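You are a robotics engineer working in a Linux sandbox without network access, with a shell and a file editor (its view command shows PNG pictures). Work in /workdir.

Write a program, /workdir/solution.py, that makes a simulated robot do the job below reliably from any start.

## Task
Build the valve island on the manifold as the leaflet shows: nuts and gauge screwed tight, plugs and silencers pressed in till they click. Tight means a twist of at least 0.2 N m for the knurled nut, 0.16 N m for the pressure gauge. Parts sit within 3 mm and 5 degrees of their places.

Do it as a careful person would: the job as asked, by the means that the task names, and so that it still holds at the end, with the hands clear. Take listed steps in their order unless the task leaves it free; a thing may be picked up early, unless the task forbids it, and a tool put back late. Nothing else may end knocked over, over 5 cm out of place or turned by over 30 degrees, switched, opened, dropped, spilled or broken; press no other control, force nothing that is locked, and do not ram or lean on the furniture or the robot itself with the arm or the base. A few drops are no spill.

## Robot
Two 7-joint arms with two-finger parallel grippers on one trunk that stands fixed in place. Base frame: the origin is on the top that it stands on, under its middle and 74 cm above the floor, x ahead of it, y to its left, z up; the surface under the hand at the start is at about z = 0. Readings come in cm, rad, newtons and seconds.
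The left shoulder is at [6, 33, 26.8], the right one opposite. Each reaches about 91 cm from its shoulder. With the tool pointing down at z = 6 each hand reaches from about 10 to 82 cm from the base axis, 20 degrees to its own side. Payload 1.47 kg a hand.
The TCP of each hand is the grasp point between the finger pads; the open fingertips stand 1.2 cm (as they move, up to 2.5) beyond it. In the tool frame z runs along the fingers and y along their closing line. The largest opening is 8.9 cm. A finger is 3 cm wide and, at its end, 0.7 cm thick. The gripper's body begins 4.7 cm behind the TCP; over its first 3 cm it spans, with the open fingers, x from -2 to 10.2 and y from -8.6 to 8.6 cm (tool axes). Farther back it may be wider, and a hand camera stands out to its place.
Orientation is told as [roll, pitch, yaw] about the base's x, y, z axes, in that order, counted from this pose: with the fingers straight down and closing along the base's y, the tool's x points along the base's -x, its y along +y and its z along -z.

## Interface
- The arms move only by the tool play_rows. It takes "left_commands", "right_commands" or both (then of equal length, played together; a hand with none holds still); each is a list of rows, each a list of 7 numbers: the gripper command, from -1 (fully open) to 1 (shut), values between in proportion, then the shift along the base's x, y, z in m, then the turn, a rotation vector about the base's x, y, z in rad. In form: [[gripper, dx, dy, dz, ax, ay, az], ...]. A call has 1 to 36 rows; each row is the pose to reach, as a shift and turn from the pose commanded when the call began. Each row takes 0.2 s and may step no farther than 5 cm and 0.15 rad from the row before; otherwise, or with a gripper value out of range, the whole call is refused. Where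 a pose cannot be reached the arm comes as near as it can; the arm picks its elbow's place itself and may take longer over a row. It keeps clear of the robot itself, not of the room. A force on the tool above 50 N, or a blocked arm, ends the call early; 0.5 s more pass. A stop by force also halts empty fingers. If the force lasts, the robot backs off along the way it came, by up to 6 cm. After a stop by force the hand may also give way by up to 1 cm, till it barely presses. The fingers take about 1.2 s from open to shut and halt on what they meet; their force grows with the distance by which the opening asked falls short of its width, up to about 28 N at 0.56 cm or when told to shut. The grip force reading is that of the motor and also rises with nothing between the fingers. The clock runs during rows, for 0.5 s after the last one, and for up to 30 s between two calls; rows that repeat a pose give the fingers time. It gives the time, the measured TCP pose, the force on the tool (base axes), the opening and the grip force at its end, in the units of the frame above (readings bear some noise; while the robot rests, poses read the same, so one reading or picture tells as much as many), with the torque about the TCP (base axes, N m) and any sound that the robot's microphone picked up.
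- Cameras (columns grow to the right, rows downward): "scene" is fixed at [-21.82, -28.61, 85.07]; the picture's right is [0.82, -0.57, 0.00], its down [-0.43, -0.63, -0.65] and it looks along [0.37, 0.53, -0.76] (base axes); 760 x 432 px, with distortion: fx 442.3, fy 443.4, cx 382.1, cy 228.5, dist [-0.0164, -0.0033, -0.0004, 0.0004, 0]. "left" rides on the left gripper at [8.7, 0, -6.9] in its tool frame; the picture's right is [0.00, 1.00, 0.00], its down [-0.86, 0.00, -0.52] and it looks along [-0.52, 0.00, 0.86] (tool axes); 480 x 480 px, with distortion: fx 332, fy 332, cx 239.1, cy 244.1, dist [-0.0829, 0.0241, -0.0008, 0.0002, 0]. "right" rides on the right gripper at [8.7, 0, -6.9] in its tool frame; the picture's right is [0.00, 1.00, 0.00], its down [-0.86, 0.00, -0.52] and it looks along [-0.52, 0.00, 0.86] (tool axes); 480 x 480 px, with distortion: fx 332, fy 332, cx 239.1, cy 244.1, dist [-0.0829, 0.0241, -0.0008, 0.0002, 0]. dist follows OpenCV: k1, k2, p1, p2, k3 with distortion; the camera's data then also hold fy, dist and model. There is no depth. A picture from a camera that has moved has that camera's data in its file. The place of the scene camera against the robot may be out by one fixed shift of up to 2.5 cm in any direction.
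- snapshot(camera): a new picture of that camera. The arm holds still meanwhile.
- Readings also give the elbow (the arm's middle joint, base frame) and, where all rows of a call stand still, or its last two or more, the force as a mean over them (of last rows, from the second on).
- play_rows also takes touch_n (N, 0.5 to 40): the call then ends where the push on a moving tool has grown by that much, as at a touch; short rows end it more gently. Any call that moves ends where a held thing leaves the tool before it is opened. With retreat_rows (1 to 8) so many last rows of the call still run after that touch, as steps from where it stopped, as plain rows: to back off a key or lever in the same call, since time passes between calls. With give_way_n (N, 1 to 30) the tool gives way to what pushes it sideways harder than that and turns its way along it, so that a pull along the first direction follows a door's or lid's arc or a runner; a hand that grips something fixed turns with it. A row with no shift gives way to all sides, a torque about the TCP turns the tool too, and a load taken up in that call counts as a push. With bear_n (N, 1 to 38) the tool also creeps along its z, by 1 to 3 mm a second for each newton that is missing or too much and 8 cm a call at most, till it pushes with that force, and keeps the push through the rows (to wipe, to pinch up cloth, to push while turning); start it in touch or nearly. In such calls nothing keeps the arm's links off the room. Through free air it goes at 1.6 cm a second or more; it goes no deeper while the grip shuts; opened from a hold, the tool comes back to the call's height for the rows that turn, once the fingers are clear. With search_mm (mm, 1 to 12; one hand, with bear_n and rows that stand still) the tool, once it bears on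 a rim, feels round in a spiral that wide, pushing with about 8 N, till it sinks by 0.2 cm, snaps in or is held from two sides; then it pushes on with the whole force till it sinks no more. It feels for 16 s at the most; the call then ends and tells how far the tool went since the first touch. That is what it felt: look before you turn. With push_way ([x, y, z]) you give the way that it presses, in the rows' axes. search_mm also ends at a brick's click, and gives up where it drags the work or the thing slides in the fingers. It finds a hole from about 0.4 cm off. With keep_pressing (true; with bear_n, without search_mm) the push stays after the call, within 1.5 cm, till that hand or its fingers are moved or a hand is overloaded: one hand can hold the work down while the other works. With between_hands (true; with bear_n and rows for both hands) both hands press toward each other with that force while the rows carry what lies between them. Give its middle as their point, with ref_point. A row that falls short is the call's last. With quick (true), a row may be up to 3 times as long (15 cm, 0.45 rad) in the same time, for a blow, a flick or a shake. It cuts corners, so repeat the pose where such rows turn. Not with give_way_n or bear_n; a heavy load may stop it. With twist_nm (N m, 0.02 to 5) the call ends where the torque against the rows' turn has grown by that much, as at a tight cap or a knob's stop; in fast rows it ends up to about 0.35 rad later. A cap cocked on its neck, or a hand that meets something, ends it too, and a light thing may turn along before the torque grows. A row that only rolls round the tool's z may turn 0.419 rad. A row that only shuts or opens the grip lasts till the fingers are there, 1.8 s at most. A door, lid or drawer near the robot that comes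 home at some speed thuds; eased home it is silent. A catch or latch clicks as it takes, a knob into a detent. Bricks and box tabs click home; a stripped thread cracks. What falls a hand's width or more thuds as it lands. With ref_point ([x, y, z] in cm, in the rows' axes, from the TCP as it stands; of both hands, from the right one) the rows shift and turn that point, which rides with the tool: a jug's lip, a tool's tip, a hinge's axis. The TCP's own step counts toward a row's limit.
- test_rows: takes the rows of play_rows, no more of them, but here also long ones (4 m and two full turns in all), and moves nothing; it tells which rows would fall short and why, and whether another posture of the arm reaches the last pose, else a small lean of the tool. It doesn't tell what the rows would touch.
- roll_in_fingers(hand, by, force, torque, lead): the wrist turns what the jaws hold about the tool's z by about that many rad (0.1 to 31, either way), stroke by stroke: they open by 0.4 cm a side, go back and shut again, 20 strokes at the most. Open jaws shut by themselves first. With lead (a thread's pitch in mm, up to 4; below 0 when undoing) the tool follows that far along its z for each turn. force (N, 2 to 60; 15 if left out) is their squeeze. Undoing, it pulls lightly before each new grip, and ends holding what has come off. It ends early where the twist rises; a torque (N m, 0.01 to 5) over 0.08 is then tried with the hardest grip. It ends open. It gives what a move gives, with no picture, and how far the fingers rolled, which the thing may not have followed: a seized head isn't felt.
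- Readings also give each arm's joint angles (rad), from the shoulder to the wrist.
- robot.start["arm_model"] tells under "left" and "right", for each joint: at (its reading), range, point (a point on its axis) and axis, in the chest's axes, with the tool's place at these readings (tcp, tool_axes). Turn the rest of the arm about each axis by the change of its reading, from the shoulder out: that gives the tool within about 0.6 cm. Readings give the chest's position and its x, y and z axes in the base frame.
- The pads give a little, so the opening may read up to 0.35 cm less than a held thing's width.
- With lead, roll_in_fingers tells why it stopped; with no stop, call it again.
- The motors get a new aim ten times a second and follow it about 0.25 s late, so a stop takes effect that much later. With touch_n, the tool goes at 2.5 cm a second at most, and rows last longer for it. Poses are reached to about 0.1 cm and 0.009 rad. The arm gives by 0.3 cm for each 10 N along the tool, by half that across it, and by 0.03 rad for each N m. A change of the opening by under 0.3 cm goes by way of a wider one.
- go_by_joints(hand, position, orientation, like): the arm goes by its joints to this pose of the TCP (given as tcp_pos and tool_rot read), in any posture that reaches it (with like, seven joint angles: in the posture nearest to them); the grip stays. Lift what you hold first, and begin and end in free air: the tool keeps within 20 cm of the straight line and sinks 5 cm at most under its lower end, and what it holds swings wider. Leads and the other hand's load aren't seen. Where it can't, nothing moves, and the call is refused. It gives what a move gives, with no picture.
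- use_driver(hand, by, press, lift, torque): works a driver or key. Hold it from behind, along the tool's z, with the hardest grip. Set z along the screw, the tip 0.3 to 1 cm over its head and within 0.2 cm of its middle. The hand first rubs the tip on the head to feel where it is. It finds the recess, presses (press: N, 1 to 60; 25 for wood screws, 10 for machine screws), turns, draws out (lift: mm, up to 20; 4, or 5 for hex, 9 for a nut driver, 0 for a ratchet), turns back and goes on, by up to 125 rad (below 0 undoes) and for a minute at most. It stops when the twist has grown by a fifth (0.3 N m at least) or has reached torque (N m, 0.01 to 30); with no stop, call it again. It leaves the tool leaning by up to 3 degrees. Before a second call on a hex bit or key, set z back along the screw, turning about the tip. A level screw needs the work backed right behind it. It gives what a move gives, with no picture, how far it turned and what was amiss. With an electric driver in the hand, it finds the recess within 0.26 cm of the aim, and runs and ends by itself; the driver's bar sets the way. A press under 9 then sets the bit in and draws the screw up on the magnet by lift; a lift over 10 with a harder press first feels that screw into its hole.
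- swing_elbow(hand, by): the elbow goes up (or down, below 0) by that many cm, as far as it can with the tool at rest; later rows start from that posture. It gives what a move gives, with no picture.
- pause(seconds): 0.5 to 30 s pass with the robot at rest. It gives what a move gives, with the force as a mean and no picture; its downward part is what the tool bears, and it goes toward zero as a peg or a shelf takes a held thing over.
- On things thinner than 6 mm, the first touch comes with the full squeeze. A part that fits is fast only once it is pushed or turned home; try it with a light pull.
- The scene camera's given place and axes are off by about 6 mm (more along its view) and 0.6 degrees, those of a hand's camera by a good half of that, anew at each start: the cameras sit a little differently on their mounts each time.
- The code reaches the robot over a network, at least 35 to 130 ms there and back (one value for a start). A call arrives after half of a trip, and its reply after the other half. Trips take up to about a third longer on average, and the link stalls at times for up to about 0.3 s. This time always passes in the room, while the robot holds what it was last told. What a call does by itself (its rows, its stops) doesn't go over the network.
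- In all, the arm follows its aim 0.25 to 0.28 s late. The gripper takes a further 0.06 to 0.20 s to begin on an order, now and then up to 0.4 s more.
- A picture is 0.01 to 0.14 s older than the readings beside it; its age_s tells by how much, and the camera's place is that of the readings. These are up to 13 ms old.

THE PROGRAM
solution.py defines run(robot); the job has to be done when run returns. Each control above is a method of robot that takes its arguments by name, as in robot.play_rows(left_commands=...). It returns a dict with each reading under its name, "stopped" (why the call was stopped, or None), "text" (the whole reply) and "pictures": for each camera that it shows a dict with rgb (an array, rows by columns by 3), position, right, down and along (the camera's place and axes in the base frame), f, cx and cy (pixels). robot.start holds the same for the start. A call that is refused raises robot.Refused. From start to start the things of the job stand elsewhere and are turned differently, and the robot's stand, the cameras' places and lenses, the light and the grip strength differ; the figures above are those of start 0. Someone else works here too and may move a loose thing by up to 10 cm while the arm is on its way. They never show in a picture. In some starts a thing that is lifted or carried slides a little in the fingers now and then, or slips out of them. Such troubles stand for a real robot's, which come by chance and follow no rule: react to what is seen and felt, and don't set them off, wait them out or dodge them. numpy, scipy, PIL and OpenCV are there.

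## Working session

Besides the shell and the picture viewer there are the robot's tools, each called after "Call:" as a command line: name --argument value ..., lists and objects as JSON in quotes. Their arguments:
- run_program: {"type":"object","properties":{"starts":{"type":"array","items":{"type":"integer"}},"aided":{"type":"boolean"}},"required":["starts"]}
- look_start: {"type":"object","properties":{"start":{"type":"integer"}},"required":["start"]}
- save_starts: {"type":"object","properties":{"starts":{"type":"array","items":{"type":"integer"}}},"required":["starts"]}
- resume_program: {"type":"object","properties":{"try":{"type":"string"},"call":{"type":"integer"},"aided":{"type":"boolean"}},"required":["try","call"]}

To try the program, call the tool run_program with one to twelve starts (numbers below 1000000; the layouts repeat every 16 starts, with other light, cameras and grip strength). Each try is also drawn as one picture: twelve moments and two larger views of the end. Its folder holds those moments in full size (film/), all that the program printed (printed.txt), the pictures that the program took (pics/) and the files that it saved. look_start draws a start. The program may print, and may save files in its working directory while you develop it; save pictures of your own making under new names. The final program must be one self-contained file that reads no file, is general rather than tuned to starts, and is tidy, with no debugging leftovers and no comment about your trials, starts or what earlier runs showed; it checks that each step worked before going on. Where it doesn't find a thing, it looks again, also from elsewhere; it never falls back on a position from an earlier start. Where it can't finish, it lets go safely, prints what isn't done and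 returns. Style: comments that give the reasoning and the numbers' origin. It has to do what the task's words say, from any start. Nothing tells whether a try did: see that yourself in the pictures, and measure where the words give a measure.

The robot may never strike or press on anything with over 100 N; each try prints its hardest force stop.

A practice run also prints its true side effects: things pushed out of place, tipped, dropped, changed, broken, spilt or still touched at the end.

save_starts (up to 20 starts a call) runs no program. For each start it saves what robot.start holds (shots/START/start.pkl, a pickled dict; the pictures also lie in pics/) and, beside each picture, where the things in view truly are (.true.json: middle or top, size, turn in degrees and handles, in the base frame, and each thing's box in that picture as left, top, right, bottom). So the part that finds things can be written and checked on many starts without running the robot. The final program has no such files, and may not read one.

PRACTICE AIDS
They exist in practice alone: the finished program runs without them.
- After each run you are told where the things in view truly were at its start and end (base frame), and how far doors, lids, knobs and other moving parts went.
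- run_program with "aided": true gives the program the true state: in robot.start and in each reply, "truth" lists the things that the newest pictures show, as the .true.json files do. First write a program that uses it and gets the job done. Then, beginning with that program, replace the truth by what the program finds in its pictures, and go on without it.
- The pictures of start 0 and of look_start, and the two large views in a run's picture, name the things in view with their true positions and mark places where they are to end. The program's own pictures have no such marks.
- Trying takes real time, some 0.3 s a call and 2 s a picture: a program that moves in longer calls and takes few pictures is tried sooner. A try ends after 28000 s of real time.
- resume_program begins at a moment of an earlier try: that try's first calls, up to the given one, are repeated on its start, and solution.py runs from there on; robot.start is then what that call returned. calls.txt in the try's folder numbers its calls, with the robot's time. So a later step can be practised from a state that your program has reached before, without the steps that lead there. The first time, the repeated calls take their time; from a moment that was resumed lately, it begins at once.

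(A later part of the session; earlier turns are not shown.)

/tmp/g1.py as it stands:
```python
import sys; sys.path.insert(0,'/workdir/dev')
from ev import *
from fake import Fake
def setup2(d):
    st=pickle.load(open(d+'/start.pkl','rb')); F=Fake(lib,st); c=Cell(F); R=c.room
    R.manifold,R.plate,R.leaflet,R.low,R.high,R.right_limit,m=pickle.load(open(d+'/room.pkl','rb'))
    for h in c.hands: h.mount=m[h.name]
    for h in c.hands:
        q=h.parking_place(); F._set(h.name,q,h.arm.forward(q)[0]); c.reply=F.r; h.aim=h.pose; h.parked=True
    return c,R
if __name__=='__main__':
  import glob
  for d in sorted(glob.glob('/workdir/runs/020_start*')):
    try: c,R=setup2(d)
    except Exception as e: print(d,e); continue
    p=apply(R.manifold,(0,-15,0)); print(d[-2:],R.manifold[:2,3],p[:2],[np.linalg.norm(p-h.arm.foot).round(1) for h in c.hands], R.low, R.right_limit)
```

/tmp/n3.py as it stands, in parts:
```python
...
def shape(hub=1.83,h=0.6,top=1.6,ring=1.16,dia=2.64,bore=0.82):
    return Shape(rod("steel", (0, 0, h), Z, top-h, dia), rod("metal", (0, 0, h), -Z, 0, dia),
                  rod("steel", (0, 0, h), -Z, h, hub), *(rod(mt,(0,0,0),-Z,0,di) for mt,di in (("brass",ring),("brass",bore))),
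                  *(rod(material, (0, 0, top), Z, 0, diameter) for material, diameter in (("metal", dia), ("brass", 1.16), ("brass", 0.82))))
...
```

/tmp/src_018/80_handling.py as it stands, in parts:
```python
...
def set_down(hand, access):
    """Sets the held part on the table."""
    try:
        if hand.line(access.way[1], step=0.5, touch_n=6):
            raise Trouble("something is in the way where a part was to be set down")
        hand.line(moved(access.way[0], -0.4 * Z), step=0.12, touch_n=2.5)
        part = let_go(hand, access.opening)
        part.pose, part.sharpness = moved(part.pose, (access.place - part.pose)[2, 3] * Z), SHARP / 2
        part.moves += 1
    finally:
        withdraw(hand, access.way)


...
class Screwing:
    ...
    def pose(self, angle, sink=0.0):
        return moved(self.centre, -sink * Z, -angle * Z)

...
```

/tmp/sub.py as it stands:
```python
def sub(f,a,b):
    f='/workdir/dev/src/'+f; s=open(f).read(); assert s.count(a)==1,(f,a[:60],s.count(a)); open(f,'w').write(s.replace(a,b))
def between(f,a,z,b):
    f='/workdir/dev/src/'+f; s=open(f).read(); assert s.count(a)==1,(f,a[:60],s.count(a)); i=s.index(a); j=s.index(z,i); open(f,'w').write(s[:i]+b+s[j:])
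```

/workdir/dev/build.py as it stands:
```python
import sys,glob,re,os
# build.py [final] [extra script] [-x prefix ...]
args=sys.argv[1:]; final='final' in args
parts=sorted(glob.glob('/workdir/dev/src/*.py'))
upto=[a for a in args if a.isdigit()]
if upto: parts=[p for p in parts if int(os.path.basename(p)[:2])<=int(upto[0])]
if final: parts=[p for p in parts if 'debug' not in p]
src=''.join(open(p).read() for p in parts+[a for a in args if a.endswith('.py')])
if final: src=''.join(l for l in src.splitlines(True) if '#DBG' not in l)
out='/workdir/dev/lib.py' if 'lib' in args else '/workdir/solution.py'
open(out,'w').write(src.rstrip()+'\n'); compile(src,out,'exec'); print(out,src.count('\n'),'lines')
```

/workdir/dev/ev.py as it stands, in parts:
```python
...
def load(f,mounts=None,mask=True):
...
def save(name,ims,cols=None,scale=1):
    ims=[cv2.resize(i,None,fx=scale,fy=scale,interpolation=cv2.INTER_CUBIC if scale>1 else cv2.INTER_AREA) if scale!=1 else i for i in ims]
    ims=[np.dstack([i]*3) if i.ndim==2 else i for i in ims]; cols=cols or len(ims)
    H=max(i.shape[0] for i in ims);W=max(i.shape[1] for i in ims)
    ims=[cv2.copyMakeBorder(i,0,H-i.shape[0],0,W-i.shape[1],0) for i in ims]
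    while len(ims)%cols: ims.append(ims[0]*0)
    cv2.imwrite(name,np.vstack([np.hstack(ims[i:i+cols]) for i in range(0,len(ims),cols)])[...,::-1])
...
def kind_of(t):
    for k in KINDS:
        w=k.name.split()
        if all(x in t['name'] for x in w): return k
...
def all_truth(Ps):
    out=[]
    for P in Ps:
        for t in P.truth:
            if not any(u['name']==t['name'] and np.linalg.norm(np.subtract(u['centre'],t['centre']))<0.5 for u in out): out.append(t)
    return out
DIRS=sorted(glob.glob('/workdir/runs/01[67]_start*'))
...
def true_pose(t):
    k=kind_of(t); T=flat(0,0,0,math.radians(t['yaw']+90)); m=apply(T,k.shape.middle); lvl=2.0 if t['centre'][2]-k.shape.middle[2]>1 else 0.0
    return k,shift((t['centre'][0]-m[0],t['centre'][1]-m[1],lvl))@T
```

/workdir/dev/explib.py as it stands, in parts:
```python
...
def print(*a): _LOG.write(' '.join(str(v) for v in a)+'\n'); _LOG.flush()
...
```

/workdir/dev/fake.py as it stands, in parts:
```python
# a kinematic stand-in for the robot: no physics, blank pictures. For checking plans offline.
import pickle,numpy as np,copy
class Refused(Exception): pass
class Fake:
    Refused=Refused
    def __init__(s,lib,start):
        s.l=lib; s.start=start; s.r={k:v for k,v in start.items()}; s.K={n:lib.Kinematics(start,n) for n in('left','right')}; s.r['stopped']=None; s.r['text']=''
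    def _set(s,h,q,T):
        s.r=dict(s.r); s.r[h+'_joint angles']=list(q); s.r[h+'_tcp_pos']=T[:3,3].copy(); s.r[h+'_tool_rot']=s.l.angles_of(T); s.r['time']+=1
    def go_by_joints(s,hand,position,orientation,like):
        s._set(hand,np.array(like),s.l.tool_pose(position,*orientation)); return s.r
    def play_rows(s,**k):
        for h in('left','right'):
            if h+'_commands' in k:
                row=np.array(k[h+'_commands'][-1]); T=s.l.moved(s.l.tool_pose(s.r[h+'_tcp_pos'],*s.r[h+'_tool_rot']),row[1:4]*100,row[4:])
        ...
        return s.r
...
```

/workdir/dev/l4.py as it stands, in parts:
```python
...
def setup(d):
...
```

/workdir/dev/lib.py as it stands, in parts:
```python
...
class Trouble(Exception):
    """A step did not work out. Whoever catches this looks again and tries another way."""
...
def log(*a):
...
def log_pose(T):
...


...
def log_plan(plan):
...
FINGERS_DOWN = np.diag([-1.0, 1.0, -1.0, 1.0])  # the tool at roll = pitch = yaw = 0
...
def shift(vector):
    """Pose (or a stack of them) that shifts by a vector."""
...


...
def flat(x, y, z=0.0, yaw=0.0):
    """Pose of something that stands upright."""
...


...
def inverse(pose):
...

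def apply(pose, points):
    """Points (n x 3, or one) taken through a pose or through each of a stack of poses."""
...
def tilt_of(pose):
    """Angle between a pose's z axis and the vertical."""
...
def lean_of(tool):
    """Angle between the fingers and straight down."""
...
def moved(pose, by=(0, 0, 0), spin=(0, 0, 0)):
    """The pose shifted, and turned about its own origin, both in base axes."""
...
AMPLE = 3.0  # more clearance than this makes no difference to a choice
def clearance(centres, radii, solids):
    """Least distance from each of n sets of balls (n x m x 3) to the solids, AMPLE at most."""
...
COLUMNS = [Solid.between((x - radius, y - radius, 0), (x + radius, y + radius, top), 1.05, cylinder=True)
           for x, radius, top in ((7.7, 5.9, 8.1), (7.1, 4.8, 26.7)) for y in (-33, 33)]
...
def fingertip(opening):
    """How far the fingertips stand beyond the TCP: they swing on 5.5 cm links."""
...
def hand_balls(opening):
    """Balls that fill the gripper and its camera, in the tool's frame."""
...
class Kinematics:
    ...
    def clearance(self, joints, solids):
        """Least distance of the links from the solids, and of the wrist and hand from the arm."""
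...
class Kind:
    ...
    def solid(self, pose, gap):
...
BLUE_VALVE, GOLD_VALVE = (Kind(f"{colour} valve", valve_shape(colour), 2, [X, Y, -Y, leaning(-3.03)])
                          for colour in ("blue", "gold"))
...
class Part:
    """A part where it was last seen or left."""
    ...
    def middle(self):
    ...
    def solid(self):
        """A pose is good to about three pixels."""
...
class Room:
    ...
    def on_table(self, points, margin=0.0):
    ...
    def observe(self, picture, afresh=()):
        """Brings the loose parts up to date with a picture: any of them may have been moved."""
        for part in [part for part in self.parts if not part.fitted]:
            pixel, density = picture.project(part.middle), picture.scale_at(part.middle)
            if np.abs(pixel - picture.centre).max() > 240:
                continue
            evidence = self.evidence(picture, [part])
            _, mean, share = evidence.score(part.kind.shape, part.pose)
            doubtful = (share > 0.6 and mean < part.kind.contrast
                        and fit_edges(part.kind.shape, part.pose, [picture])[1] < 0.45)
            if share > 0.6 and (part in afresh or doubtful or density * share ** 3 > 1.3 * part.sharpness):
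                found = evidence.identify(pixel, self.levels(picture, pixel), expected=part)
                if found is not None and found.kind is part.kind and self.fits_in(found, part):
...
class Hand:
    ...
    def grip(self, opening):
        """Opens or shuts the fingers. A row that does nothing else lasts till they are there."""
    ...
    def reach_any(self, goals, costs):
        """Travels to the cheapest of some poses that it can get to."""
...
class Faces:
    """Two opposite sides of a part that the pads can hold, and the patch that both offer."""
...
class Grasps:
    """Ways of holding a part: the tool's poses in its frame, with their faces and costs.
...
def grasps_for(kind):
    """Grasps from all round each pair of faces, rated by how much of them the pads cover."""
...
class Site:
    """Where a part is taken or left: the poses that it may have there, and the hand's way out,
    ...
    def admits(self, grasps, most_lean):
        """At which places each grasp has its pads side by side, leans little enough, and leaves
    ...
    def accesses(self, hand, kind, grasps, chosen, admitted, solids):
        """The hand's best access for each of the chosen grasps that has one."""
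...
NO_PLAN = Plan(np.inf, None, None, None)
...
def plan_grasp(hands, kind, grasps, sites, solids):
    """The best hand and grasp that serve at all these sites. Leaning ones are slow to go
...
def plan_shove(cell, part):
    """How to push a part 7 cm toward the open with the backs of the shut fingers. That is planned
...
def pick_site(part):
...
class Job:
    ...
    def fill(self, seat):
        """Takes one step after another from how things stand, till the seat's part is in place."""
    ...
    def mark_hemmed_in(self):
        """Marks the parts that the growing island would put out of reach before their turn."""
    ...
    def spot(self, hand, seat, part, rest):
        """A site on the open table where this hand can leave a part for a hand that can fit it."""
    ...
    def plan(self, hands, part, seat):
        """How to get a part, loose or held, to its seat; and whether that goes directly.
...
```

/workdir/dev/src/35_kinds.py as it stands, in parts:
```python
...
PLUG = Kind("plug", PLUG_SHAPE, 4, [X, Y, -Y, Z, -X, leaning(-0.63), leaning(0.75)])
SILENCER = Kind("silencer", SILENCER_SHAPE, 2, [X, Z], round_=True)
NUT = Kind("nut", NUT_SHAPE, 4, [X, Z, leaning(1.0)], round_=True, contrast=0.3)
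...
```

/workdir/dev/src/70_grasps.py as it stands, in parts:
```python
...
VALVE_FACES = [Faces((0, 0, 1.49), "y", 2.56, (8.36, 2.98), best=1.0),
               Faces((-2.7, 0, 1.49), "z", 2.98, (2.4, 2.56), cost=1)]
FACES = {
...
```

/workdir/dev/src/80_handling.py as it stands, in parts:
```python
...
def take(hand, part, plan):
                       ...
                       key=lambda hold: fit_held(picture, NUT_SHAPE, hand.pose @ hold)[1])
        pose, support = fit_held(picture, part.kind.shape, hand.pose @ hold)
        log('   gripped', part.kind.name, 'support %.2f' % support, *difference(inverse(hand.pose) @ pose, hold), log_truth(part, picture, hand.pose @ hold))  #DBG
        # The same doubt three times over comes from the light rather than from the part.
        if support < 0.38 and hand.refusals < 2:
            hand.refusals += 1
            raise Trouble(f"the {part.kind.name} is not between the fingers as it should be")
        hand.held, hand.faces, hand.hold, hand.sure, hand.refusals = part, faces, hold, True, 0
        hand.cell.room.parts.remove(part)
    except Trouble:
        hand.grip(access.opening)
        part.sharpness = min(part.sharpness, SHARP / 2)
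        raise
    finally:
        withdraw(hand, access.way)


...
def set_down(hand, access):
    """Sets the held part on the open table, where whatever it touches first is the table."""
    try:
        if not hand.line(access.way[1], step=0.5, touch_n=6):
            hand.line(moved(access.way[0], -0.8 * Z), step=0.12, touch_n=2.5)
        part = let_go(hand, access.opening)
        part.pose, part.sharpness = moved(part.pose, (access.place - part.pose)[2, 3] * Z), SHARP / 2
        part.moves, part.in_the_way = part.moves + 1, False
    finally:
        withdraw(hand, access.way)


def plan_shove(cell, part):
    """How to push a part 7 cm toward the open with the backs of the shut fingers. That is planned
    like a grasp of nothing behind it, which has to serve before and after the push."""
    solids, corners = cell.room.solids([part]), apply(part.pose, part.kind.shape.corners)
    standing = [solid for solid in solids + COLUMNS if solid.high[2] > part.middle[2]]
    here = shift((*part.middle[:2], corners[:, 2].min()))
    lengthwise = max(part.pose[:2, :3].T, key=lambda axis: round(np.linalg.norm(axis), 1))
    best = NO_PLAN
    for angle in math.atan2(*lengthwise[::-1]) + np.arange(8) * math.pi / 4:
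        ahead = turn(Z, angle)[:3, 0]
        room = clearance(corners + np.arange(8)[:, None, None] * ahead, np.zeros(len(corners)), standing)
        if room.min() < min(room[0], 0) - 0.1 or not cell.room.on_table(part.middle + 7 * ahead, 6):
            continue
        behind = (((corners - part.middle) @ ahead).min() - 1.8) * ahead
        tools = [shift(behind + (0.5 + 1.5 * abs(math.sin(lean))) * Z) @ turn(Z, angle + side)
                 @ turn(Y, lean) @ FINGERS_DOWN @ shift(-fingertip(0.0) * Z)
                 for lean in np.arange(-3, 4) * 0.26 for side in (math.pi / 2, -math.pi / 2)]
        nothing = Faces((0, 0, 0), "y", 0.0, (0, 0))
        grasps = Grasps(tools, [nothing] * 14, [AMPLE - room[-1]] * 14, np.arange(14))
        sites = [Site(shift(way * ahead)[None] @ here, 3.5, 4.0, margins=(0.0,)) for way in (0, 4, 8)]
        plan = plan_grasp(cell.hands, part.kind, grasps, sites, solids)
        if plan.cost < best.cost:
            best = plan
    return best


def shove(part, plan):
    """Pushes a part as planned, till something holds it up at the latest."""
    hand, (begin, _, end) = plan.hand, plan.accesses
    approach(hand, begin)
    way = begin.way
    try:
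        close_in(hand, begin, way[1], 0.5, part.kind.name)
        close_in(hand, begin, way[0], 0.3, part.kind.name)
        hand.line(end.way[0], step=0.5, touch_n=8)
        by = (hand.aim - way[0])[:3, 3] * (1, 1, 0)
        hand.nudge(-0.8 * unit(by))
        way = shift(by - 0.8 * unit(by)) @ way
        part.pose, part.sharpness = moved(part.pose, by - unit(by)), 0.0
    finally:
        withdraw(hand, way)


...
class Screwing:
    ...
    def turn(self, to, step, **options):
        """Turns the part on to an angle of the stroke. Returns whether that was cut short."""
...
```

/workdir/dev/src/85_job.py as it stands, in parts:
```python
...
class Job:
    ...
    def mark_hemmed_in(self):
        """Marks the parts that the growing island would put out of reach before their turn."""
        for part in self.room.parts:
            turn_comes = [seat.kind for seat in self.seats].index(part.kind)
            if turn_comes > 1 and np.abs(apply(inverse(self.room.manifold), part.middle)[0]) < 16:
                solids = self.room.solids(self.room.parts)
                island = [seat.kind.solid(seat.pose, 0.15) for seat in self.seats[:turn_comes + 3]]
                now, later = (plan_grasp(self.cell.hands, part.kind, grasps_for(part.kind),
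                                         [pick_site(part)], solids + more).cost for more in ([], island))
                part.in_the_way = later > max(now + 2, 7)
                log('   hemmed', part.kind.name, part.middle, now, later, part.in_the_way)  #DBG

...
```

```bash
cd /workdir; grep -n -B2 -A12 "^GUARDED\|^COLUMNS" dev/src/20_arm.py | head -60; cat > /tmp/s1.py <<'E'
import sys; sys.path.insert(0,'/tmp')
from g1 import *
d='/workdir/runs/024_start74'
c,R=setup2(d)
Ps=[load(f,mask=False) for f in sorted(glob.glob(d+'/p0*.pkl'))]
for t in all_truth(Ps[:8]):
    if kind_of(t) and t['tilt']<3: k,T=true_pose(t); R.parts.append(Part(k,T,19))
p=min(R.parts,key=lambda p:np.linalg.norm(p.middle[:2]-(10.46,24.5)))
if __name__=='__main__':
  print(p.kind.name,log_pose(p.pose),'manifold',log_pose(R.manifold),'plate',log_pose(R.plate))
  for q in R.parts:
    if np.linalg.norm(q.middle-p.middle)<22: print(q.kind.name,log_pose(q.pose))
  t=time.time(); print(log_plan(plan_shove(c,p)),time.time()-t)
  save('/tmp/a.png',[Ps[n].rgb for n in (26,25)])
E
export OMP_NUM_THREADS=1 OPENBLAS_NUM_THREADS=1; rm -f /tmp/a.png; python /tmp/s1.py
```

```text
29-    Solid.between((-5, y - 3, 0), (2, y + 3, 5), ROBOT_GAP))]
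30-# The arms' columns stay where they are, whatever the joints do.
31:COLUMNS = [Solid.between((x - radius, y - radius, 0), (x + radius, y + radius, top), 1.05, cylinder=True)
32-           for x, radius, top in ((7.7, 5.9, 8.1), (7.1, 4.8, 26.7)) for y in (-33, 33)]
33-# What the robot itself keeps a hand away from, as though its fingers stood wide open.
34:GUARDED = COLUMNS + FIXED_BODY[:2]
35-
36-MAST_BALLS = np.vstack([
37-    balls_along((0, 0, 1), (0, 0, 3), 5.0), balls_along((0, 0, 4), (0, 0, 8), 3.8),
38-    balls_along((-10, 0, 9.5), (5, 0, 9.5), 3.3), balls_along((-0.3, 0, 10.6), (-21, 0, 80), 2.4)])
39-FOOT_BALLS = np.array([(6 + 4.6 * math.cos(a), y + 4.6 * math.sin(a), 0.5, 2.0)
40-                       for a in np.arange(16) * math.pi / 8 for y in (-33, 33)]
41-                      + [(x, y, 3, 3.0) for x in (-3, 0) for y in (-33, 33)])
42-
43-
44-def fingertip(opening):
45-    """How far the fingertips stand beyond the TCP: they swing on 5.5 cm links."""
46-    return math.sqrt(5.5 ** 2 - (opening / 2 - 0.82) ** 2) - 2.98
blue valve [10.72 24.55  0.  ] yaw 13.0 tilt 0.0 manifold [21.  4. -0.] yaw -0.0 tilt 0.0 plate [ 24.43 -29.51   0.  ] yaw 179.9 tilt 0.0
blue valve [19.77 32.12  0.  ] yaw 175.0 tilt 0.0
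coil [6.7 9.2 0. ] yaw -169.0 tilt 0.0
blue valve [10.72 24.55  0.  ] yaw 13.0 tilt 0.0
left cost 9.4 w0.0 1.9 at [16.83 24.71  3.38] lean 30 open 0.0 q [ 0.99 -0.5   0.    2.89 -0.18  1.26 -0.25] | 2.4 at [12.93 23.81  3.38] lean 30 open 0.0 q [ 1.15 -0.55  0.    2.92 -0.1   1.29 -0.14] | 3.0 at [ 9.03 22.91  3.38] lean 30 open 0.0 q [ 1.32 -0.57  0.    2.93 -0.01  1.31 -0.02] 1.2255384922027588
```

View /tmp/a.png

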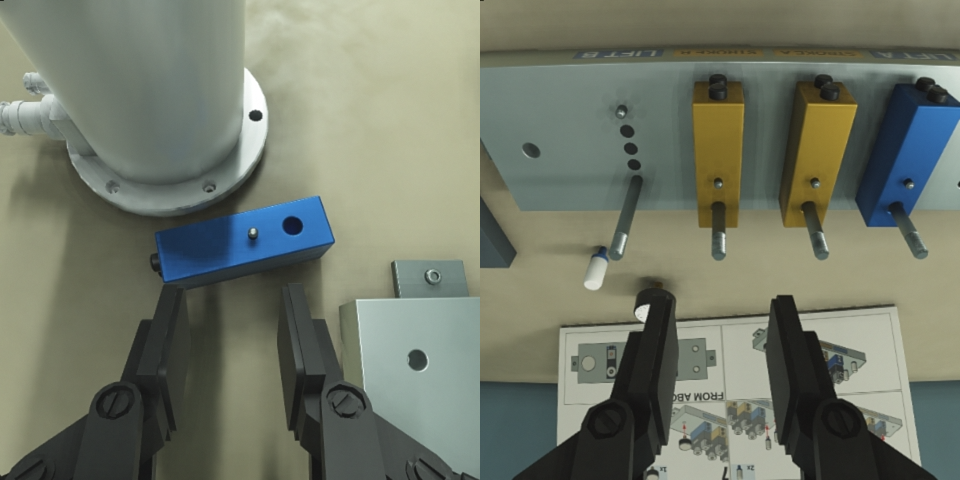

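```bash
cd /workdir; cat > /tmp/s2.py <<'E'
import sys; sys.path.insert(0,'/tmp')
from s1 import *
R.parts=[q for q in R.parts if q is p or 'valve' not in q.kind.name]
J=Job(c)
for s in J.seats[:3]: q=Part(s.kind,s.pose,20); q.fitted=True; R.parts.append(q)
T0=p.pose; rng=np.random.default_rng(0)
print(p.middle)
for i in range(int(sys.argv[1])):
    e=rng.normal(0,1,3)*(0.2,0.15,0.03)*(i>0)
    p.pose=moved(T0,(e[0],e[1],0),e[2]*Z); t=time.time(); P=plan_shove(c,p); t=time.time()-t
    then=''
    if P is not NO_PLAN:
        by=P.accesses[2].place[:3,3]-P.accesses[0].place[:3,3]; p.pose=moved(p.pose,by*7/8); then='%s %s'%(by,log_plan(J.plan(c.hands,p,J.seats[3])[0])[:16])
    print(e,log_plan(P)[:60],'%.1fs'%t,then)
E
export OMP_NUM_THREADS=1 OPENBLAS_NUM_THREADS=1; python /tmp/s2.py 8; sed -n 14,29p dev/src/20_arm.py; sed -n 47,75p dev/src/20_arm.py
```

```text
[10.5 24.5  1.7]
[ 0. -0.  0.] no plan 0.4s 
[ 0.02 -0.08  0.01] no plan 0.4s 
[ 0.26  0.14 -0.02] no plan 0.4s 
[-0.25 -0.09  0.  ] no plan 0.4s 
[-0.47 -0.03 -0.04] no plan 0.4s 
[-0.15 -0.08 -0.01] no plan 0.4s 
[ 0.08  0.16 -0.  ] no plan 0.4s 
[ 0.27 -0.1   0.01] no plan 0.4s 
    (4, (-2.5, -7.5, 63), (-2.5, 0, 63), 4.6), (4, (-2.5, 0, 63), (-2.5, 0, 74), 4.6),
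    (5, (-2.5, 0, 74), (-2.5, -6, 82), 3.8), (5, (-2.5, -6, 82), (-2.5, -6, 90.3), 3.8),
    (6, (-2.5, -6, 90.3), (-2.5, 2, 90.3), 4.5), (6, (-2.5, 1, 90.3), (-10.1, 0, 90), 4.5),
    (6, (-10.1, 0, 88.5), (-10.1, 0, 97), 4.5), (7, (-10.1, 0, 97), (-10.1, 0, 102), 4.2),
)
ROBOT_GAP = 1.2  # the robot itself stops about 1 cm short of its own body

# Foot, neck, bracket and pole of the mast between the arms, and the arms' foot plates and cables.
FIXED_BODY = [
    Solid.between((-5, -5, 0), (5, 5, 4), 0.9, cylinder=True),
    Solid.between((-3.6, -3.6, 4), (3.6, 3.6, 8.5), 0.9, cylinder=True),
    Solid.between((-11, -2.8, 8.4), (7.4, 2.8, 10.7), 0.5),
    Solid.capsule((-0.3, 0, 10.6), (-21, 0, 80), 1.7 + ROBOT_GAP),
] + [solid for y in (-33, 33) for solid in (
    Solid.between((-0.4, y - 6.4, 0), (12.4, y + 6.4, 1.0), 0.6, cylinder=True),
    Solid.between((-5, y - 3, 0), (2, y + 3, 5), ROBOT_GAP))]


@functools.lru_cache(maxsize=None)
def hand_balls(opening):
    """Balls that fill the gripper and its camera, in the tool's frame."""
    tip, pad = fingertip(opening), opening / 2
    hinge = (0, min(pad + 4.4, 7.9), tip - 7.1)
    finger = np.vstack([
        balls_along((-1.15, pad + 0.35, tip - 0.35), (1.15, pad + 0.35, tip - 0.35), 0.38),
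        *(balls_along((x, pad + 0.35, tip - 0.8), (x, pad + 0.35, tip - 3.6), 0.42)
          for x in (-1.15, 1.15)),
        balls_along((0, pad + 0.7, tip - 1.5), (0, pad + 0.9, tip - 4.2), 0.85),
        balls_along((0, pad + 1.6, tip - 4.9), hinge, 0.85),
        balls_along(hinge, (0, 4, -8.5), 1.0),
        [(0, 2.6, -7.4, 2.7), (0, 1.5, -10.5, 3.8), (0, 1.5, -14, 3.8), (-4, 1, -9.9, 2.0)]])
    middle = [(0, 0, -7.4, 2.7), (8.9, 0, -8.2, 2.2), (6, 0, -10.3, 1.5), (0, 5, -16.5, 1.6)]
    return np.vstack([finger, finger * (1, -1, 1, 1), middle])


# A few large balls round the same gripper do for keeping it off the robot's own arms.
HAND_HULL = np.array([(0, 0, -1, 3.5), (0, 4.5, -5.5, 3.2), (0, -4.5, -5.5, 3.2), (0, 0, -10, 5.4),
                      (8.9, 0, -8.2, 3.2)])

# Ways of holding the arm, in order of preference: (third joint, wrist turned over). With the
# third joint at 0 the arm lies in one upright plane, which takes the least room.
POSTURES = ((0.0, False), (0.6, False), (-0.6, False), (0.5, True), (-0.5, True),
            (1.0, False), (-1.0, False), (1.0, True), (-1.0, True))
```

```bash
cd /workdir; python - <<'E'
import sys; sys.path.insert(0,'/tmp')
from sub import *
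between('80_handling.py','def plan_shove(','def shove(','''def pushers(corners):
    """Poses of the shut hand 0.7 cm behind a thing on the level z = 0 that is to go along x.
    Yields each with a cost and a group, as for grasps."""
    balls, top = hand_balls(0.0), corners[:, 2].max()
    turns = itertools.product(range(4), np.arange(-3, 4) * 0.26)
    for group, (quarter, lean) in enumerate(turns):
        tool = turn(Z, quarter * math.pi / 2) @ turn(Y, lean) @ FINGERS_DOWN @ shift(-fingertip(0.0) * Z)
        centres = apply(tool, balls[:, :3])
        fronts, lows = centres[:, 0] + balls[:, 3], centres[:, 2] - balls[:, 3]
        for height, aside in itertools.product((0.5, 0.4 * top), (0, 0.7, -0.7)):
            lift = height - lows.min()
            back = corners[:, 0].min() - 0.7 - fronts[lows + lift < top].max()
            # A finger's broad back keeps a part straighter than its edge does.
            yield shift((back, aside, lift)) @ tool, abs(aside) + height + 2 * (1 - quarter % 2), group


def plan_shove(cell, part):
    """How to push a part toward the open with the shut fingers. That is planned like a grasp of
    nothing behind it, which has to serve before, during and after the push."""
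    solids, corners = cell.room.solids([part]), apply(part.pose, part.kind.shape.corners)
    standing = [solid for solid in solids + COLUMNS if solid.high[2] > part.middle[2]]
    lengthwise = max(part.pose[:2, :3].T, key=lambda axis: round(np.linalg.norm(axis), 1))
    best, nothing = NO_PLAN, Faces((0, 0, 0), "y", 0.0, (0, 0))
    for length, eighth in itertools.product((8, 4), range(8)):
        here = flat(*part.middle[:2], corners[:, 2].min(),
                    math.atan2(*lengthwise[::-1]) + eighth * math.pi / 4)
        ahead = here[:3, 0]
        room = clearance(corners + np.arange(length)[:, None, None] * ahead, np.zeros(len(corners)), standing)
        cost = AMPLE - room[-1] + 2 * (8 - length)
        if (cost < best.cost and room.min() > min(room[0], 0) - 0.1
                and cell.room.on_table(part.middle + length * ahead, 6)):
            tools, costs, groups = zip(*pushers(apply(inverse(here), corners)))
            grasps = Grasps(tools, [nothing] * len(tools), np.add(costs, cost), groups)
            sites = [Site(shift(way * ahead)[None] @ here, 3.5, 4.0, margins=(0.0,))
                     for way in (0, length / 2, length)]
            best = min(best, plan_grasp(cell.hands, part.kind, grasps, sites, solids),
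                       key=lambda plan: plan.cost)
    return best


''')
sub('80_handling.py','''        part.moves, part.in_the_way = part.moves + 1, False
''','''        part.moves += 1
''')
sub('80_handling.py','''        hand.cell.room.parts.remove(part)
    except Trouble:''','''        hand.cell.room.parts.remove(part)
        part.in_the_way = False
    except Trouble:''')
sub('85_job.py','''            if turn_comes > 1 and np.abs(''','''            if np.abs(''')
sub('85_job.py','''                part.in_the_way = later > max(now + 2, 7)''','''                part.in_the_way = later >= max(now + 2, 7)''')
E
python dev/build.py lib; export OMP_NUM_THREADS=1 OPENBLAS_NUM_THREADS=1; python /tmp/s2.py 6; sed -e 's/J.seats\[:3\]/J.seats[:0]/' /tmp/s2.py > /tmp/s3.py; python /tmp/s3.py 6
```

```text
/workdir/dev/lib.py 2722 lines
[10.5 24.5  1.7]
[ 0. -0.  0.] left cost 19.7 w0.0 2.6 at [ 4.14 21.78  3.28] lean 30 open  2.2s [3.9 0.9 0. ] right cost 4.5 w
[ 0.02 -0.08  0.01] left cost 19.2 w0.0 2.5 at [ 4.19 21.63  3.28] lean 30 open  2.1s [3.89 0.94 0.  ] right cost 4.5 w
[ 0.26  0.14 -0.02] left cost 20.3 w0.0 2.9 at [ 4.34 22.06  3.28] lean 30 open  2.0s [3.92 0.82 0.  ] right cost 4.5 w
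[-0.25 -0.09  0.  ] left cost 19.4 w0.0 2.5 at [ 3.89 21.68  3.28] lean 30 open  2.0s [3.9 0.9 0. ] right cost 4.4 w
[-0.47 -0.03 -0.04] left cost 11.1 w0.0 2.8 at [ 3.58 21.99  3.28] lean 30 open  2.7s [7.86 1.51 0.  ] right cost 4.2 w
[-0.15 -0.08 -0.01] left cost 19.5 w0.0 2.6 at [ 3.97 21.76  3.28] lean 30 open  2.1s [3.91 0.86 0.  ] right cost 4.4 w
[10.5 24.5  1.7]
[ 0. -0.  0.] left cost 10.1 w0.0 1.9 at [17.41 24.84  3.28] lean 30 open  2.2s [-7.79 -1.8   0.  ] left cost 8.3 w2
[ 0.02 -0.08  0.01] left cost 9.8 w0.0 1.9 at [17.43 24.83  3.28] lean 30 open 0 1.3s [-7.77 -1.88  0.  ] left cost 8.3 w2
[ 0.26  0.14 -0.02] left cost 10.3 w0.0 1.9 at [17.68 24.84  3.28] lean 30 open  2.2s [-7.83 -1.63  0.  ] left cost 9.3 w2
[-0.25 -0.09  0.  ] left cost 10.0 w0.0 1.9 at [17.16 24.76  3.28] lean 30 open  1.3s [-7.79 -1.81  0.  ] left cost 8.1 w2
[-0.47 -0.03 -0.04] left cost 10.5 w0.0 2.0 at [16.95 24.56  3.28] lean 30 open  2.8s [-7.86 -1.51  0.  ] left cost 9.3 w2
[-0.15 -0.08 -0.01] left cost 10.0 w0.0 1.9 at [17.27 24.7   3.28] lean 30 open  2.0s [-7.81 -1.73  0.  ] left cost 9.2 w2
```

```bash
cd /workdir; cat dev/l9.py | head -60; cat dev/l4.py | head -30
```

```text
# whole job, plans and routes only, on the fake robot
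from l4 import *
def put(c,h,q):
    F=c.robot; F._set(h.name,q,h.arm.forward(q)[0]); c.reply=F.r; h.aim=h.pose
def go(c,h,a,out,what):
    n=len(open('/tmp/ev_log%d.txt'%os.getpid()).read().split('detour'))
    try: approach(h,a)
    except Trouble as t: out.append('   !! %s %s'%(what,t)); put(c,h,a.joints)
    if len(open('/tmp/ev_log%d.txt'%os.getpid()).read().split('detour'))>n: out.append('   detour '+what)
if __name__=='__main__':
  lib._LOG[0]=open('/tmp/ev_log%d.txt'%os.getpid(),'w')
  for d in DIRS[int(sys.argv[1]):int(sys.argv[2])]:
    c,R=setup(d); out=[]; t0=time.time(); J=Job(c); J.mark_hemmed_in()
    for seat in J.seats:
        for h in c.hands: h.shunned.clear()
        for step in range(8):
            parts=[p for p in R.parts if p.in_the_way] or J.loose(seat.kind)
            if not parts: p=Part(seat.kind,seat.pose); R.parts.append(p); out.append('missing '+seat.name); break
            opts=[]
            for p in sorted(parts,key=lambda p:(-p.moves,tilt_of(p.pose))):
                opts.append((*J.plan(c.hands,p,seat),p))
                if opts[-1][0].cost<3.5: break
            P,direct,p=min(opts,key=lambda o:o[0].cost)
            if P is NO_PLAN:
                out.append('NONE %s %s t%.0f'%(p.kind.name,p.middle,math.degrees(tilt_of(p.pose))))
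                if p.in_the_way: p.in_the_way=False; continue
                break
            a,b=P.accesses; h=P.hand
            if P.cost>6: out.append('%s %s t%.0f %s cost %.1f (%.1f %.1f) w%.1f leans %.0f %.0f q3 %.1f %.1f J6 %.1f %.1f J7 %.1f %.1f %s'%(seat.name if p.kind is seat.kind else 'CLEAR '+p.kind.name,p.middle,math.degrees(tilt_of(p.pose)),h.name[0],P.cost,a.cost,b.cost,P.faces.width,math.degrees(lean_of(a.way[0])),math.degrees(lean_of(b.way[0])),a.joints[2],b.joints[2],a.joints[5],b.joints[5],a.joints[6],b.joints[6],'' if direct else 'to %s'%b.place[:2,3]))
            go(c,h,a,out,'to '+p.kind.name); h.grip(P.faces.width); h.held,h.faces,h.hold=p,P.faces,inverse(a.way[0])@a.place; R.parts.remove(p)
            go(c,h,b,out,'with '+p.kind.name); h.held=None; R.parts.append(p)
            if direct: break
            p.pose=b.place; p.moves+=1; p.in_the_way=False
        p.pose=seat.pose; p.fitted=True; seat.part=p; seat.done=True
        try:
            if seat.kind in TIGHT:
                S=Screwing(c,seat)
                if S.access.cost>5: out.append('screw %s %s cost %.1f stroke %.1f %s'%(seat.name,S.hand.name,S.access.cost,S.stroke,S.access.joints))
                go(c,S.hand,S.access,out,'to screw '+seat.name)
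            sh=seat.kind.shape; plan_upright(c,seat,(-1.7,0,sh.prisms[0].length) if sh.radius>3.5 else (0,0,sh.corners[:,2].max()),0.0,0.0,[0])
        except Trouble as t: out.append('   !! %s'%t)
    print(d[-2:],'L%d'%(int(d[-2:])%16),R.manifold[:2,3],'%.0fs'%(time.time()-t0)); print('\n'.join('    '+o for o in out),flush=True)
from ev import *
from fake import Fake
def setup(d):
    st=pickle.load(open(d+'/start.pkl','rb')); F=Fake(lib,st); c=Cell(F); R,m=room_of(d); c.room=R
    for h in c.hands: h.mount=m[h.name]
    for h in c.hands:
        q=h.parking_place(); F._set(h.name,q,h.arm.forward(q)[0]); c.reply=F.r; h.aim=h.pose; h.parked=True
    R.parts=[Part(KINDS[k],T,max(s,15)) for k,T,s in pickle.load(open(d+'/parts.pkl','rb'))]
    return c,R
if __name__=='__main__':
  for k in KINDS:
    t=time.time(); g=grasps_for(k); print(k.name,len(g.costs),'%.2f'%(time.time()-t),g.costs.min())
  SE=[(k,flat(0,y,2.8),7.0) for k,y in zip((BLUE_VALVE,GOLD_VALVE,GOLD_VALVE,BLUE_VALVE),STATIONS)]+[(COIL,flat(.2,y,5.8),4.0) for y in STATIONS]+[(NUT,flat(2.4,y,8.6),1.2) for y in STATIONS]+[(PLUG,flat(-2.2,y,7.82),.78) for y in STATIONS]+[(SILENCER,flat(x,y,1.42),1.38) for x,y in SILENCER_HOLES]+[(GAUGE,flat(0,-15,1.7),1.1)]
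  for d in DIRS[int(sys.argv[1]):int(sys.argv[2])]:
    c,R=setup(d); out=[]; t0=time.time()
    for kind,T,depth in SE:
        T=R.manifold@T; best=(NO_PLAN,None); cand=[p for p in R.parts if p.kind is kind and not p.fitted]
        for p in cand:
            P=plan_grasp(c.hands,kind,grasps_for(kind),[Site(same_poses(kind,p.pose),1.2,7,(1.2,.6)),Site(same_poses(kind,T),depth+.6,4)],R.solids([p]))
            if P.cost<best[0].cost: best=(P,p)
            if P.cost<3.5: break
        P,p=best
        if p is None:
            if cand: p=cand[0]; out.append('NONE %s %s t%.0f'%(kind.name,p.middle,math.degrees(tilt_of(p.pose))))
            else: p=Part(kind,T); R.parts.append(p)
        else:
            a,b=P.accesses
            if P.cost>5: out.append('%s %s t%.0f %s cost %.1f (%.1f %.1f) w%.1f leans %.0f %.0f q3 %.1f %.1f J6 %.1f %.1f J7 %.1f %.1f'%(kind.name,p.middle,math.degrees(tilt_of(p.pose)),P.hand.name[0],P.cost,a.cost,b.cost,P.faces.width,math.degrees(lean_of(a.way[0])),math.degrees(lean_of(b.way[0])),a.joints[2],b.joints[2],a.joints[5],b.joints[5],a.joints[6],b.joints[6]))
        p.pose=T; p.fitted=True
    print(d[-2:],R.manifold[:2,3],'%.0fs'%(time.time()-t0)); print('\n'.join('    '+o for o in out),flush=True)
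```

```bash
cd /workdir; cat > /tmp/s4.py <<'E'
import sys; sys.path.insert(0,'/workdir/dev')
from l4 import *
for d in DIRS:
    c,R=setup(d); t=time.time(); J=Job(c); J.mark_hemmed_in()
    print('L%d'%(int(d[-2:])%16),'%.0fs'%(time.time()-t),[(p.kind.name,p.middle[:2].round(0).tolist(),round(math.degrees(tilt_of(p.pose)))) for p in R.parts if p.in_the_way],flush=True)
E
export OMP_NUM_THREADS=1 OPENBLAS_NUM_THREADS=1; python /tmp/s4.py > /tmp/s4.txt & for n in 0 4 12 16 18; do python /tmp/g5.py 44 $n 30 10 | cut -c1-170; done; wait; cat /tmp/s4.txt
```

```text
blue valve 1 0 l 6.9 w2.6 lean 45>45 to SEAT t0 (1s)
blue valve 1 2 r 8.4 w2.6 lean 45>45 to SEAT t0 (0s)
blue valve 2 0 NO PLAN
blue valve 2 2 NO PLAN
blue valve 3 0 r 33.2 w3.0 lean 15>75 to [ 53.2 -47.2] t90 (7s) | r 6.8 w2.6 lean 45>45 to SEAT t0 (0s)
blue valve 3 2 NO PLAN
blue valve 4 0 l 20.2 w2.6 lean 36>60 to [42.  27.7] t90 (8s) | r 6.1 w2.6 lean 45>45 to SEAT t0 (0s)
blue valve 4 2 l 23.9 w2.6 lean 21>75 to [42.  27.7] t90 (8s) | r 6.1 w2.6 lean 45>45 to SEAT t0 (0s)
coil 1 0 l 7.3 w2.8 lean 45>45 to SEAT t0 (1s)
coil 1 2 r 9.0 w2.8 lean 45>45 to SEAT t0 (2s)
coil 2 0 r 21.9 w2.8 lean 45>45 to [ 44.97 -66.97] t90 (8s) | r 6.2 w2.8 lean 45>45 to SEAT t0 (0s)
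coil 2 2 r 20.9 w2.8 lean 45>45 to [ 44.97 -66.97] t90 (8s) | r 6.2 w2.8 lean 45>45 to SEAT t0 (0s)
coil 3 0 l 23.3 w2.8 lean 60>30 to [40.   43.38] t90 (7s) | r 6.7 w2.8 lean 45>45 to SEAT t0 (0s)
coil 3 2 l 23.6 w2.8 lean 45>45 to [40.   43.38] t90 (7s) | r 6.7 w2.8 lean 45>45 to SEAT t0 (0s)
coil 4 0 r 6.9 w2.8 lean 30>60 to SEAT t0 (0s)
coil 4 2 r 6.7 w2.8 lean 30>60 to SEAT t0 (0s)
coil 5 0 l 20.2 w2.8 lean 45>45 to [40.   43.38] t90 (7s) | r 6.7 w2.8 lean 45>45 to SEAT t0 (0s)
coil 5 2 l 21.3 w2.8 lean 30>60 to [40.   43.38] t90 (7s) | r 6.7 w2.8 lean 45>45 to SEAT t0 (0s)
plug 1 0 l 8.7 w2.2 lean 45>45 to SEAT t0 (0s)
plug 1 2 r 11.6 w2.2 lean 45>45 to SEAT t0 (2s)
plug 2 0 l 10.5 w3.5 lean 45>45 to SEAT t0 (2s)
plug 2 2 l 19.3 w3.5 lean 0>0 to [42.53 24.41] t90 (7s) | l 10.4 w3.5 lean 45>45 to SEAT t0 (0s)
plug 3 0 r 19.9 w3.5 lean 15>15 to [ 44.74 -67.5 ] t90 (7s) | r 9.0 w3.5 lean 45>45 to SEAT t0 (0s)
plug 3 2 l 9.8 w3.5 lean 45>45 to SEAT t0 (2s)
plug 4 0 l 21.9 w2.2 lean 45>45 to [40.   43.59] t90 (6s) | r 7.9 w2.2 lean 60>30 to SEAT t0 (0s)
plug 4 2 l 28.3 w2.2 lean 45>45 to [40.   43.59] t90 (6s) | r 7.9 w2.2 lean 60>30 to SEAT t0 (0s)
plug 5 0 r 7.6 w2.2 lean 30>60 to SEAT t0 (0s)
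plug 5 2 r 13.5 w2.2 lean 0>0 to [ 45.12 -67.12] t90 (6s) | r 6.0 w2.2 lean 45>45 to SEAT t0 (0s)
plug 6 0 l 4.2 w2.2 lean 6>30 to SEAT t0 (0s)
plug 6 2 r 3.6 w2.2 lean 21>15 to SEAT t0 (0s)
plug 7 0 l 4.3 w2.2 lean 28>15 to SEAT t0 (0s)
plug 7 2 r 3.8 w2.2 lean 28>15 to SEAT t0 (0s)
silencer 1 0 l 9.5 w1.6 lean 15>75 to SEAT t0 (2s)
silencer 1 2 l 12.7 w1.6 lean 15>75 to SEAT t0 (2s)
silencer 2 0 l 31.2 w1.6 lean 0>0 to [42. 26.] t180 (1s) | l 39.1 w1.6 lean 0>0 to [42. 26.] t180 (1s) | l 47.1 w1.6 lean 0>0 to [42. 26.] t180 (1s) | l 55.1 w1.6 lean 0>
silencer 2 2 l 31.2 w1.6 lean 0>0 to [42. 26.] t180 (1s) | l 39.1 w1.6 lean 0>0 to [42. 26.] t180 (2s) | l 47.1 w1.6 lean 0>0 to [42. 26.] t180 (1s) | l 55.1 w1.6 lean 0>
gauge 1 0 r 9.2 w4.2 lean 45>45 to SEAT t0 (3s)
gauge 1 2 r 8.2 w4.2 lean 30>60 to SEAT t0 (1s)
gauge 2 0 l 19.6 w4.2 lean 45>45 to [40.   43.94] t90 (10s) | r 6.5 w4.2 lean 45>45 to SEAT t0 (1s)
gauge 2 2 l 19.6 w4.2 lean 45>45 to [40.   43.94] t90 (9s) | r 6.5 w4.2 lean 45>45 to SEAT t0 (1s)
gauge 3 0 r 7.9 w4.2 lean 23>30 to SEAT t0 (1s)
gauge 3 2 r 5.7 w4.2 lean 23>30 to SEAT t0 (1s)
L12 5s []
L13 5s []
L14 4s []
L15 3s [('plug', [19.0, -34.0], 0)]
L0 5s []
L1 3s []
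L2 4s []
L3 4s []
L4 4s []
L5 5s [('plug', [18.0, 30.0], 0)]
L6 4s []
L7 6s []
L8 4s [('coil', [12.0, 24.0], 0)]
L9 5s []
L10 5s [('blue valve', [11.0, 24.0], 0)]
L11 3s []
```

```bash
cd /workdir; cat > /tmp/s5.py <<'E'
import sys; sys.path.insert(0,'/tmp')
from g1 import *
c,R=setup2('/workdir/runs/020_start44'); J=Job(c); K=BLUE_VALVE; print(R.manifold[:2,3],R.plate[:2,3])
G=grasps_for(K); print(len(G.costs),(G.widths>2.9).sum())
for ri in (2,3):
  for at in ((30,10,0),(42,27,0)):
    T=K.rests[ri]; T=moved(T,(np.array(at)-apply(T,K.shape.middle))*(1,1,0)); p=Part(K,T,17); R.parts.append(p)
    site=pick_site(p); fit=site.admits(G,1.6); print(ri,at,'admitted',fit.sum(),sorted(set(np.round(np.degrees(lean_of(T@G.tools[fit[:,0]])))))) 
    print('  pick',log_plan(plan_grasp(c.hands,K,G,[site],R.solids([p]))))
    for rest in (K.stages[1],K.rests[ri]):
        for h in c.hands: print('  both',log_plan(plan_grasp([h],K,G,[site,J.spot(h,J.seats[0],p,rest)],R.solids([p])))[:200])
    R.parts.remove(p)
E
export OMP_NUM_THREADS=1 OPENBLAS_NUM_THREADS=1; python /tmp/s5.py
```

```text
[ 26.01 -10.99] [ 29.57 -44.51]
6530 2756
2 (30, 10, 0) admitted 549 [np.float64(0.0), np.float64(15.0), np.float64(30.0), np.float64(45.0), np.float64(60.0), np.float64(75.0)]
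  pick no plan
  both no plan
  both no plan
  both no plan
  both no plan
2 (42, 27, 0) admitted 549 [np.float64(0.0), np.float64(15.0), np.float64(30.0), np.float64(45.0), np.float64(60.0), np.float64(75.0)]
  pick left cost 2.0 w3.0 0.4 at [39.53 26.79  3.02] lean 0 open 4.2 q [ 0.18 -0.24  0.    2.66  0.    0.72  0.18]
  both left cost 8.8 w3.0 3.4 at [38.71 26.79  3.43] lean 30 open 4.2 q [ 0.73 -0.32  0.    2.91  1.95 -0.37 -1.32] | 3.0 at [38.21 20.15  7.7 ] lean 60 open 3.8 q [-0.38  0.04  0.    2.56  0.99  1.3   0.52]
  both right cost 7.0 w3.0 1.6 at [38.71 26.79  3.43] lean 30 open 4.2 q [ 1.25  0.69  0.    1.5  -0.66  0.89  1.66] | 3.1 at [ 44.21 -63.85   7.7 ] lean 60 open 3.8 q [-0.19  0.15  0.    2.44 -1.42  1.03 -0
  both left cost 2.4 w3.0 0.4 at [39.53 26.79  3.02] lean 0 open 4.2 q [ 0.18 -0.24  0.    2.66  0.    0.72  0.18] | 0.4 at [39.53 25.79  3.02] lean 0 open 3.8 q [ 0.21 -0.24  0.    2.66  0.    0.72  0.21]
  both right cost 3.4 w3.0 1.3 at [39.53 26.79  3.02] lean 0 open 4.2 q [1.06 0.9  0.   1.04 0.   1.2  1.06] | 0.4 at [ 49.53 -46.21   3.02] lean 0 open 3.8 q [-0.3   0.12  0.    2.26  0.    0.76 -0.29]
3 (30, 10, 0) admitted 549 [np.float64(0.0), np.float64(15.0), np.float64(30.0), np.float64(45.0), np.float64(60.0), np.float64(75.0)]
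  pick left cost 4.2 w3.0 1.5 at [27.53 10.21  4.01] lean 0 open 3.6 q [ 0.81 -0.37  0.    2.74  0.    0.77  0.81]
  both left cost 11.8 w3.0 2.8 at [26.89 10.21  4.17] lean 15 open 3.6 q [ 0.98 -0.54  0.    2.92 -0.36  0.65 -1.88] | 6.1 at [42.21 23.11  7.52] lean 75 open 3.8 q [ 0.87  0.72  0.    1.74 -0.71  1.83  2.71
  both right cost 11.2 w3.0 2.2 at [26.89 10.21  4.17] lean 15 open 3.6 q [ 1.24  0.11  0.    2.27 -0.38  0.71 -1.62] | 6.0 at [ 50.11 -48.19   7.52] lean 75 open 3.8 q [-1.    0.45  0.    2.24  1.26  1.43 -
  both left cost 4.5 w3.0 1.5 at [27.53 10.21  4.01] lean 0 open 3.6 q [ 0.81 -0.37  0.    2.74  0.    0.77  0.81] | 0.3 at [39.53 26.21  4.01] lean 0 open 3.8 q [ 0.2  -0.26  0.    2.65  0.    0.76  0.2 ]
  both right cost 4.5 w3.0 1.5 at [27.53 10.21  4.01] lean 0 open 3.6 q [1.11 0.18 0.   2.15 0.   0.82 1.11] | 0.3 at [ 49.53 -45.79   4.01] lean 0 open 3.8 q [-0.29  0.09  0.    2.26  0.    0.79 -0.29]
3 (42, 27, 0) admitted 549 [np.float64(0.0), np.float64(15.0), np.float64(30.0), np.float64(45.0), np.float64(60.0), np.float64(75.0)]
  pick left cost 2.0 w3.0 0.4 at [39.53 27.21  3.02] lean 0 open 4.2 q [ 0.17 -0.25  0.    2.67  0.    0.72  0.17]
  both left cost 9.1 w3.0 3.7 at [38.71 27.21  3.43] lean 30 open 4.2 q [ 0.71 -0.32  0.    2.91  1.96 -0.36 -1.35] | 3.0 at [37.79 20.15  7.7 ] lean 60 open 3.8 q [-0.38  0.03  0.    2.58  0.98  1.3   0.51]
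  both right cost 7.0 w3.0 1.6 at [38.71 27.21  3.43] lean 30 open 4.2 q [ 1.25  0.7   0.    1.48 -0.65  0.89  1.65] | 3.1 at [ 43.79 -63.85   7.7 ] lean 60 open 3.8 q [-0.19  0.14  0.    2.45 -1.43  1.03 -0
  both left cost 2.4 w3.0 0.4 at [39.53 27.21  3.02] lean 0 open 4.2 q [ 0.17 -0.25  0.    2.67  0.    0.72  0.17] | 0.4 at [39.53 26.21  3.02] lean 0 open 3.8 q [ 0.2  -0.24  0.    2.66  0.    0.72  0.2 ]
  both right cost 3.5 w3.0 1.5 at [39.53 27.21  3.02] lean 0 open 4.2 q [1.06 0.92 0.   1.   0.   1.22 1.06] | 0.4 at [ 49.53 -45.79   3.02] lean 0 open 3.8 q [-0.29  0.11  0.    2.27  0.    0.76 -0.29]
```

```bash
cd /workdir; python - <<'E'
import sys; sys.path.insert(0,'/tmp')
from sub import *
sub('70_grasps.py','''               Faces((-2.7, 0, 1.49), "z", 2.98, (2.4, 2.56), cost=1)]''','''               *(Faces((x, 0, 1.49), "z", 2.98, (2.2, 2.56), cost=1) for x in (-2.8, 3.0))]''')
sub('35_kinds.py','SILENCER_SHAPE, 2, [X, Z]','SILENCER_SHAPE, 2, [X]')
E
cat > dev/e22.py <<'E'


# experiment: each seat's part is dropped once, and that very part has to be fitted
_take = take
_STATE = {"drop": False, "rng": None, "hidden": []}
def take(hand, part, plan):
    _take(hand, part, plan)
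    if not _STATE["drop"] or part.kind is not _STATE["kind"]:
        return
    _STATE["drop"] = False
    rng = _STATE["rng"]
    goals = []
    for i in range(30):
        a = rng.uniform(0, math.tau); tilt = rng.uniform(0.3, 1.3 if part.kind is NUT else 1.0)
        goals.append(moved(hand.aim, (rng.uniform(-5, 5), rng.uniform(-5, 5), rng.uniform(0, 8)), tilt * np.array([math.cos(a), math.sin(a), 0])))
    try:
        hand.reach_any(np.array(goals), np.arange(30) * 0.3)
    except Trouble as t:
        log('   (no drop pose)', t)
        if hand.held is None:
            raise
    _STATE["hidden"] = [p for p in hand.cell.room.parts if p.kind is part.kind]
    hand.held = None
    hand.grip(6.0)
    hand.grip(0.0)
    hand.cell.lost.append((part.kind, hand.pose[:3, 3]))
    log('   DROPPED', part.kind.name, hand.pose[:3, 3])
    raise Trouble("dropped on purpose")


def _loose(self, kind):
    return [p for p in self.room.parts if p.kind is kind and not p.fitted and p not in _STATE["hidden"]]
Job.loose = _loose


def _quick(self):
    _STATE["rng"] = np.random.default_rng(int(abs(self.room.manifold[0, 3]) * 1e4))
    self.mark_hemmed_in()
    for index in (0, 1, 4, 5, 8, 9, 12, 16, 18):
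        _STATE.update(drop=index != 5, kind=self.seats[index].kind, hidden=[])
        try:
            self.fill(self.seats[index])
        except Trouble as t:
            log('FAILED', t); print('FAILED', t)
            _STATE.update(drop=False, hidden=[])
            self.fill(self.seats[index])
Job.build = _quick
E
python dev/build.py dev/e22.py; python dev/build.py lib
```

```text
/workdir/solution.py 2769 lines
/workdir/dev/lib.py 2722 lines
```

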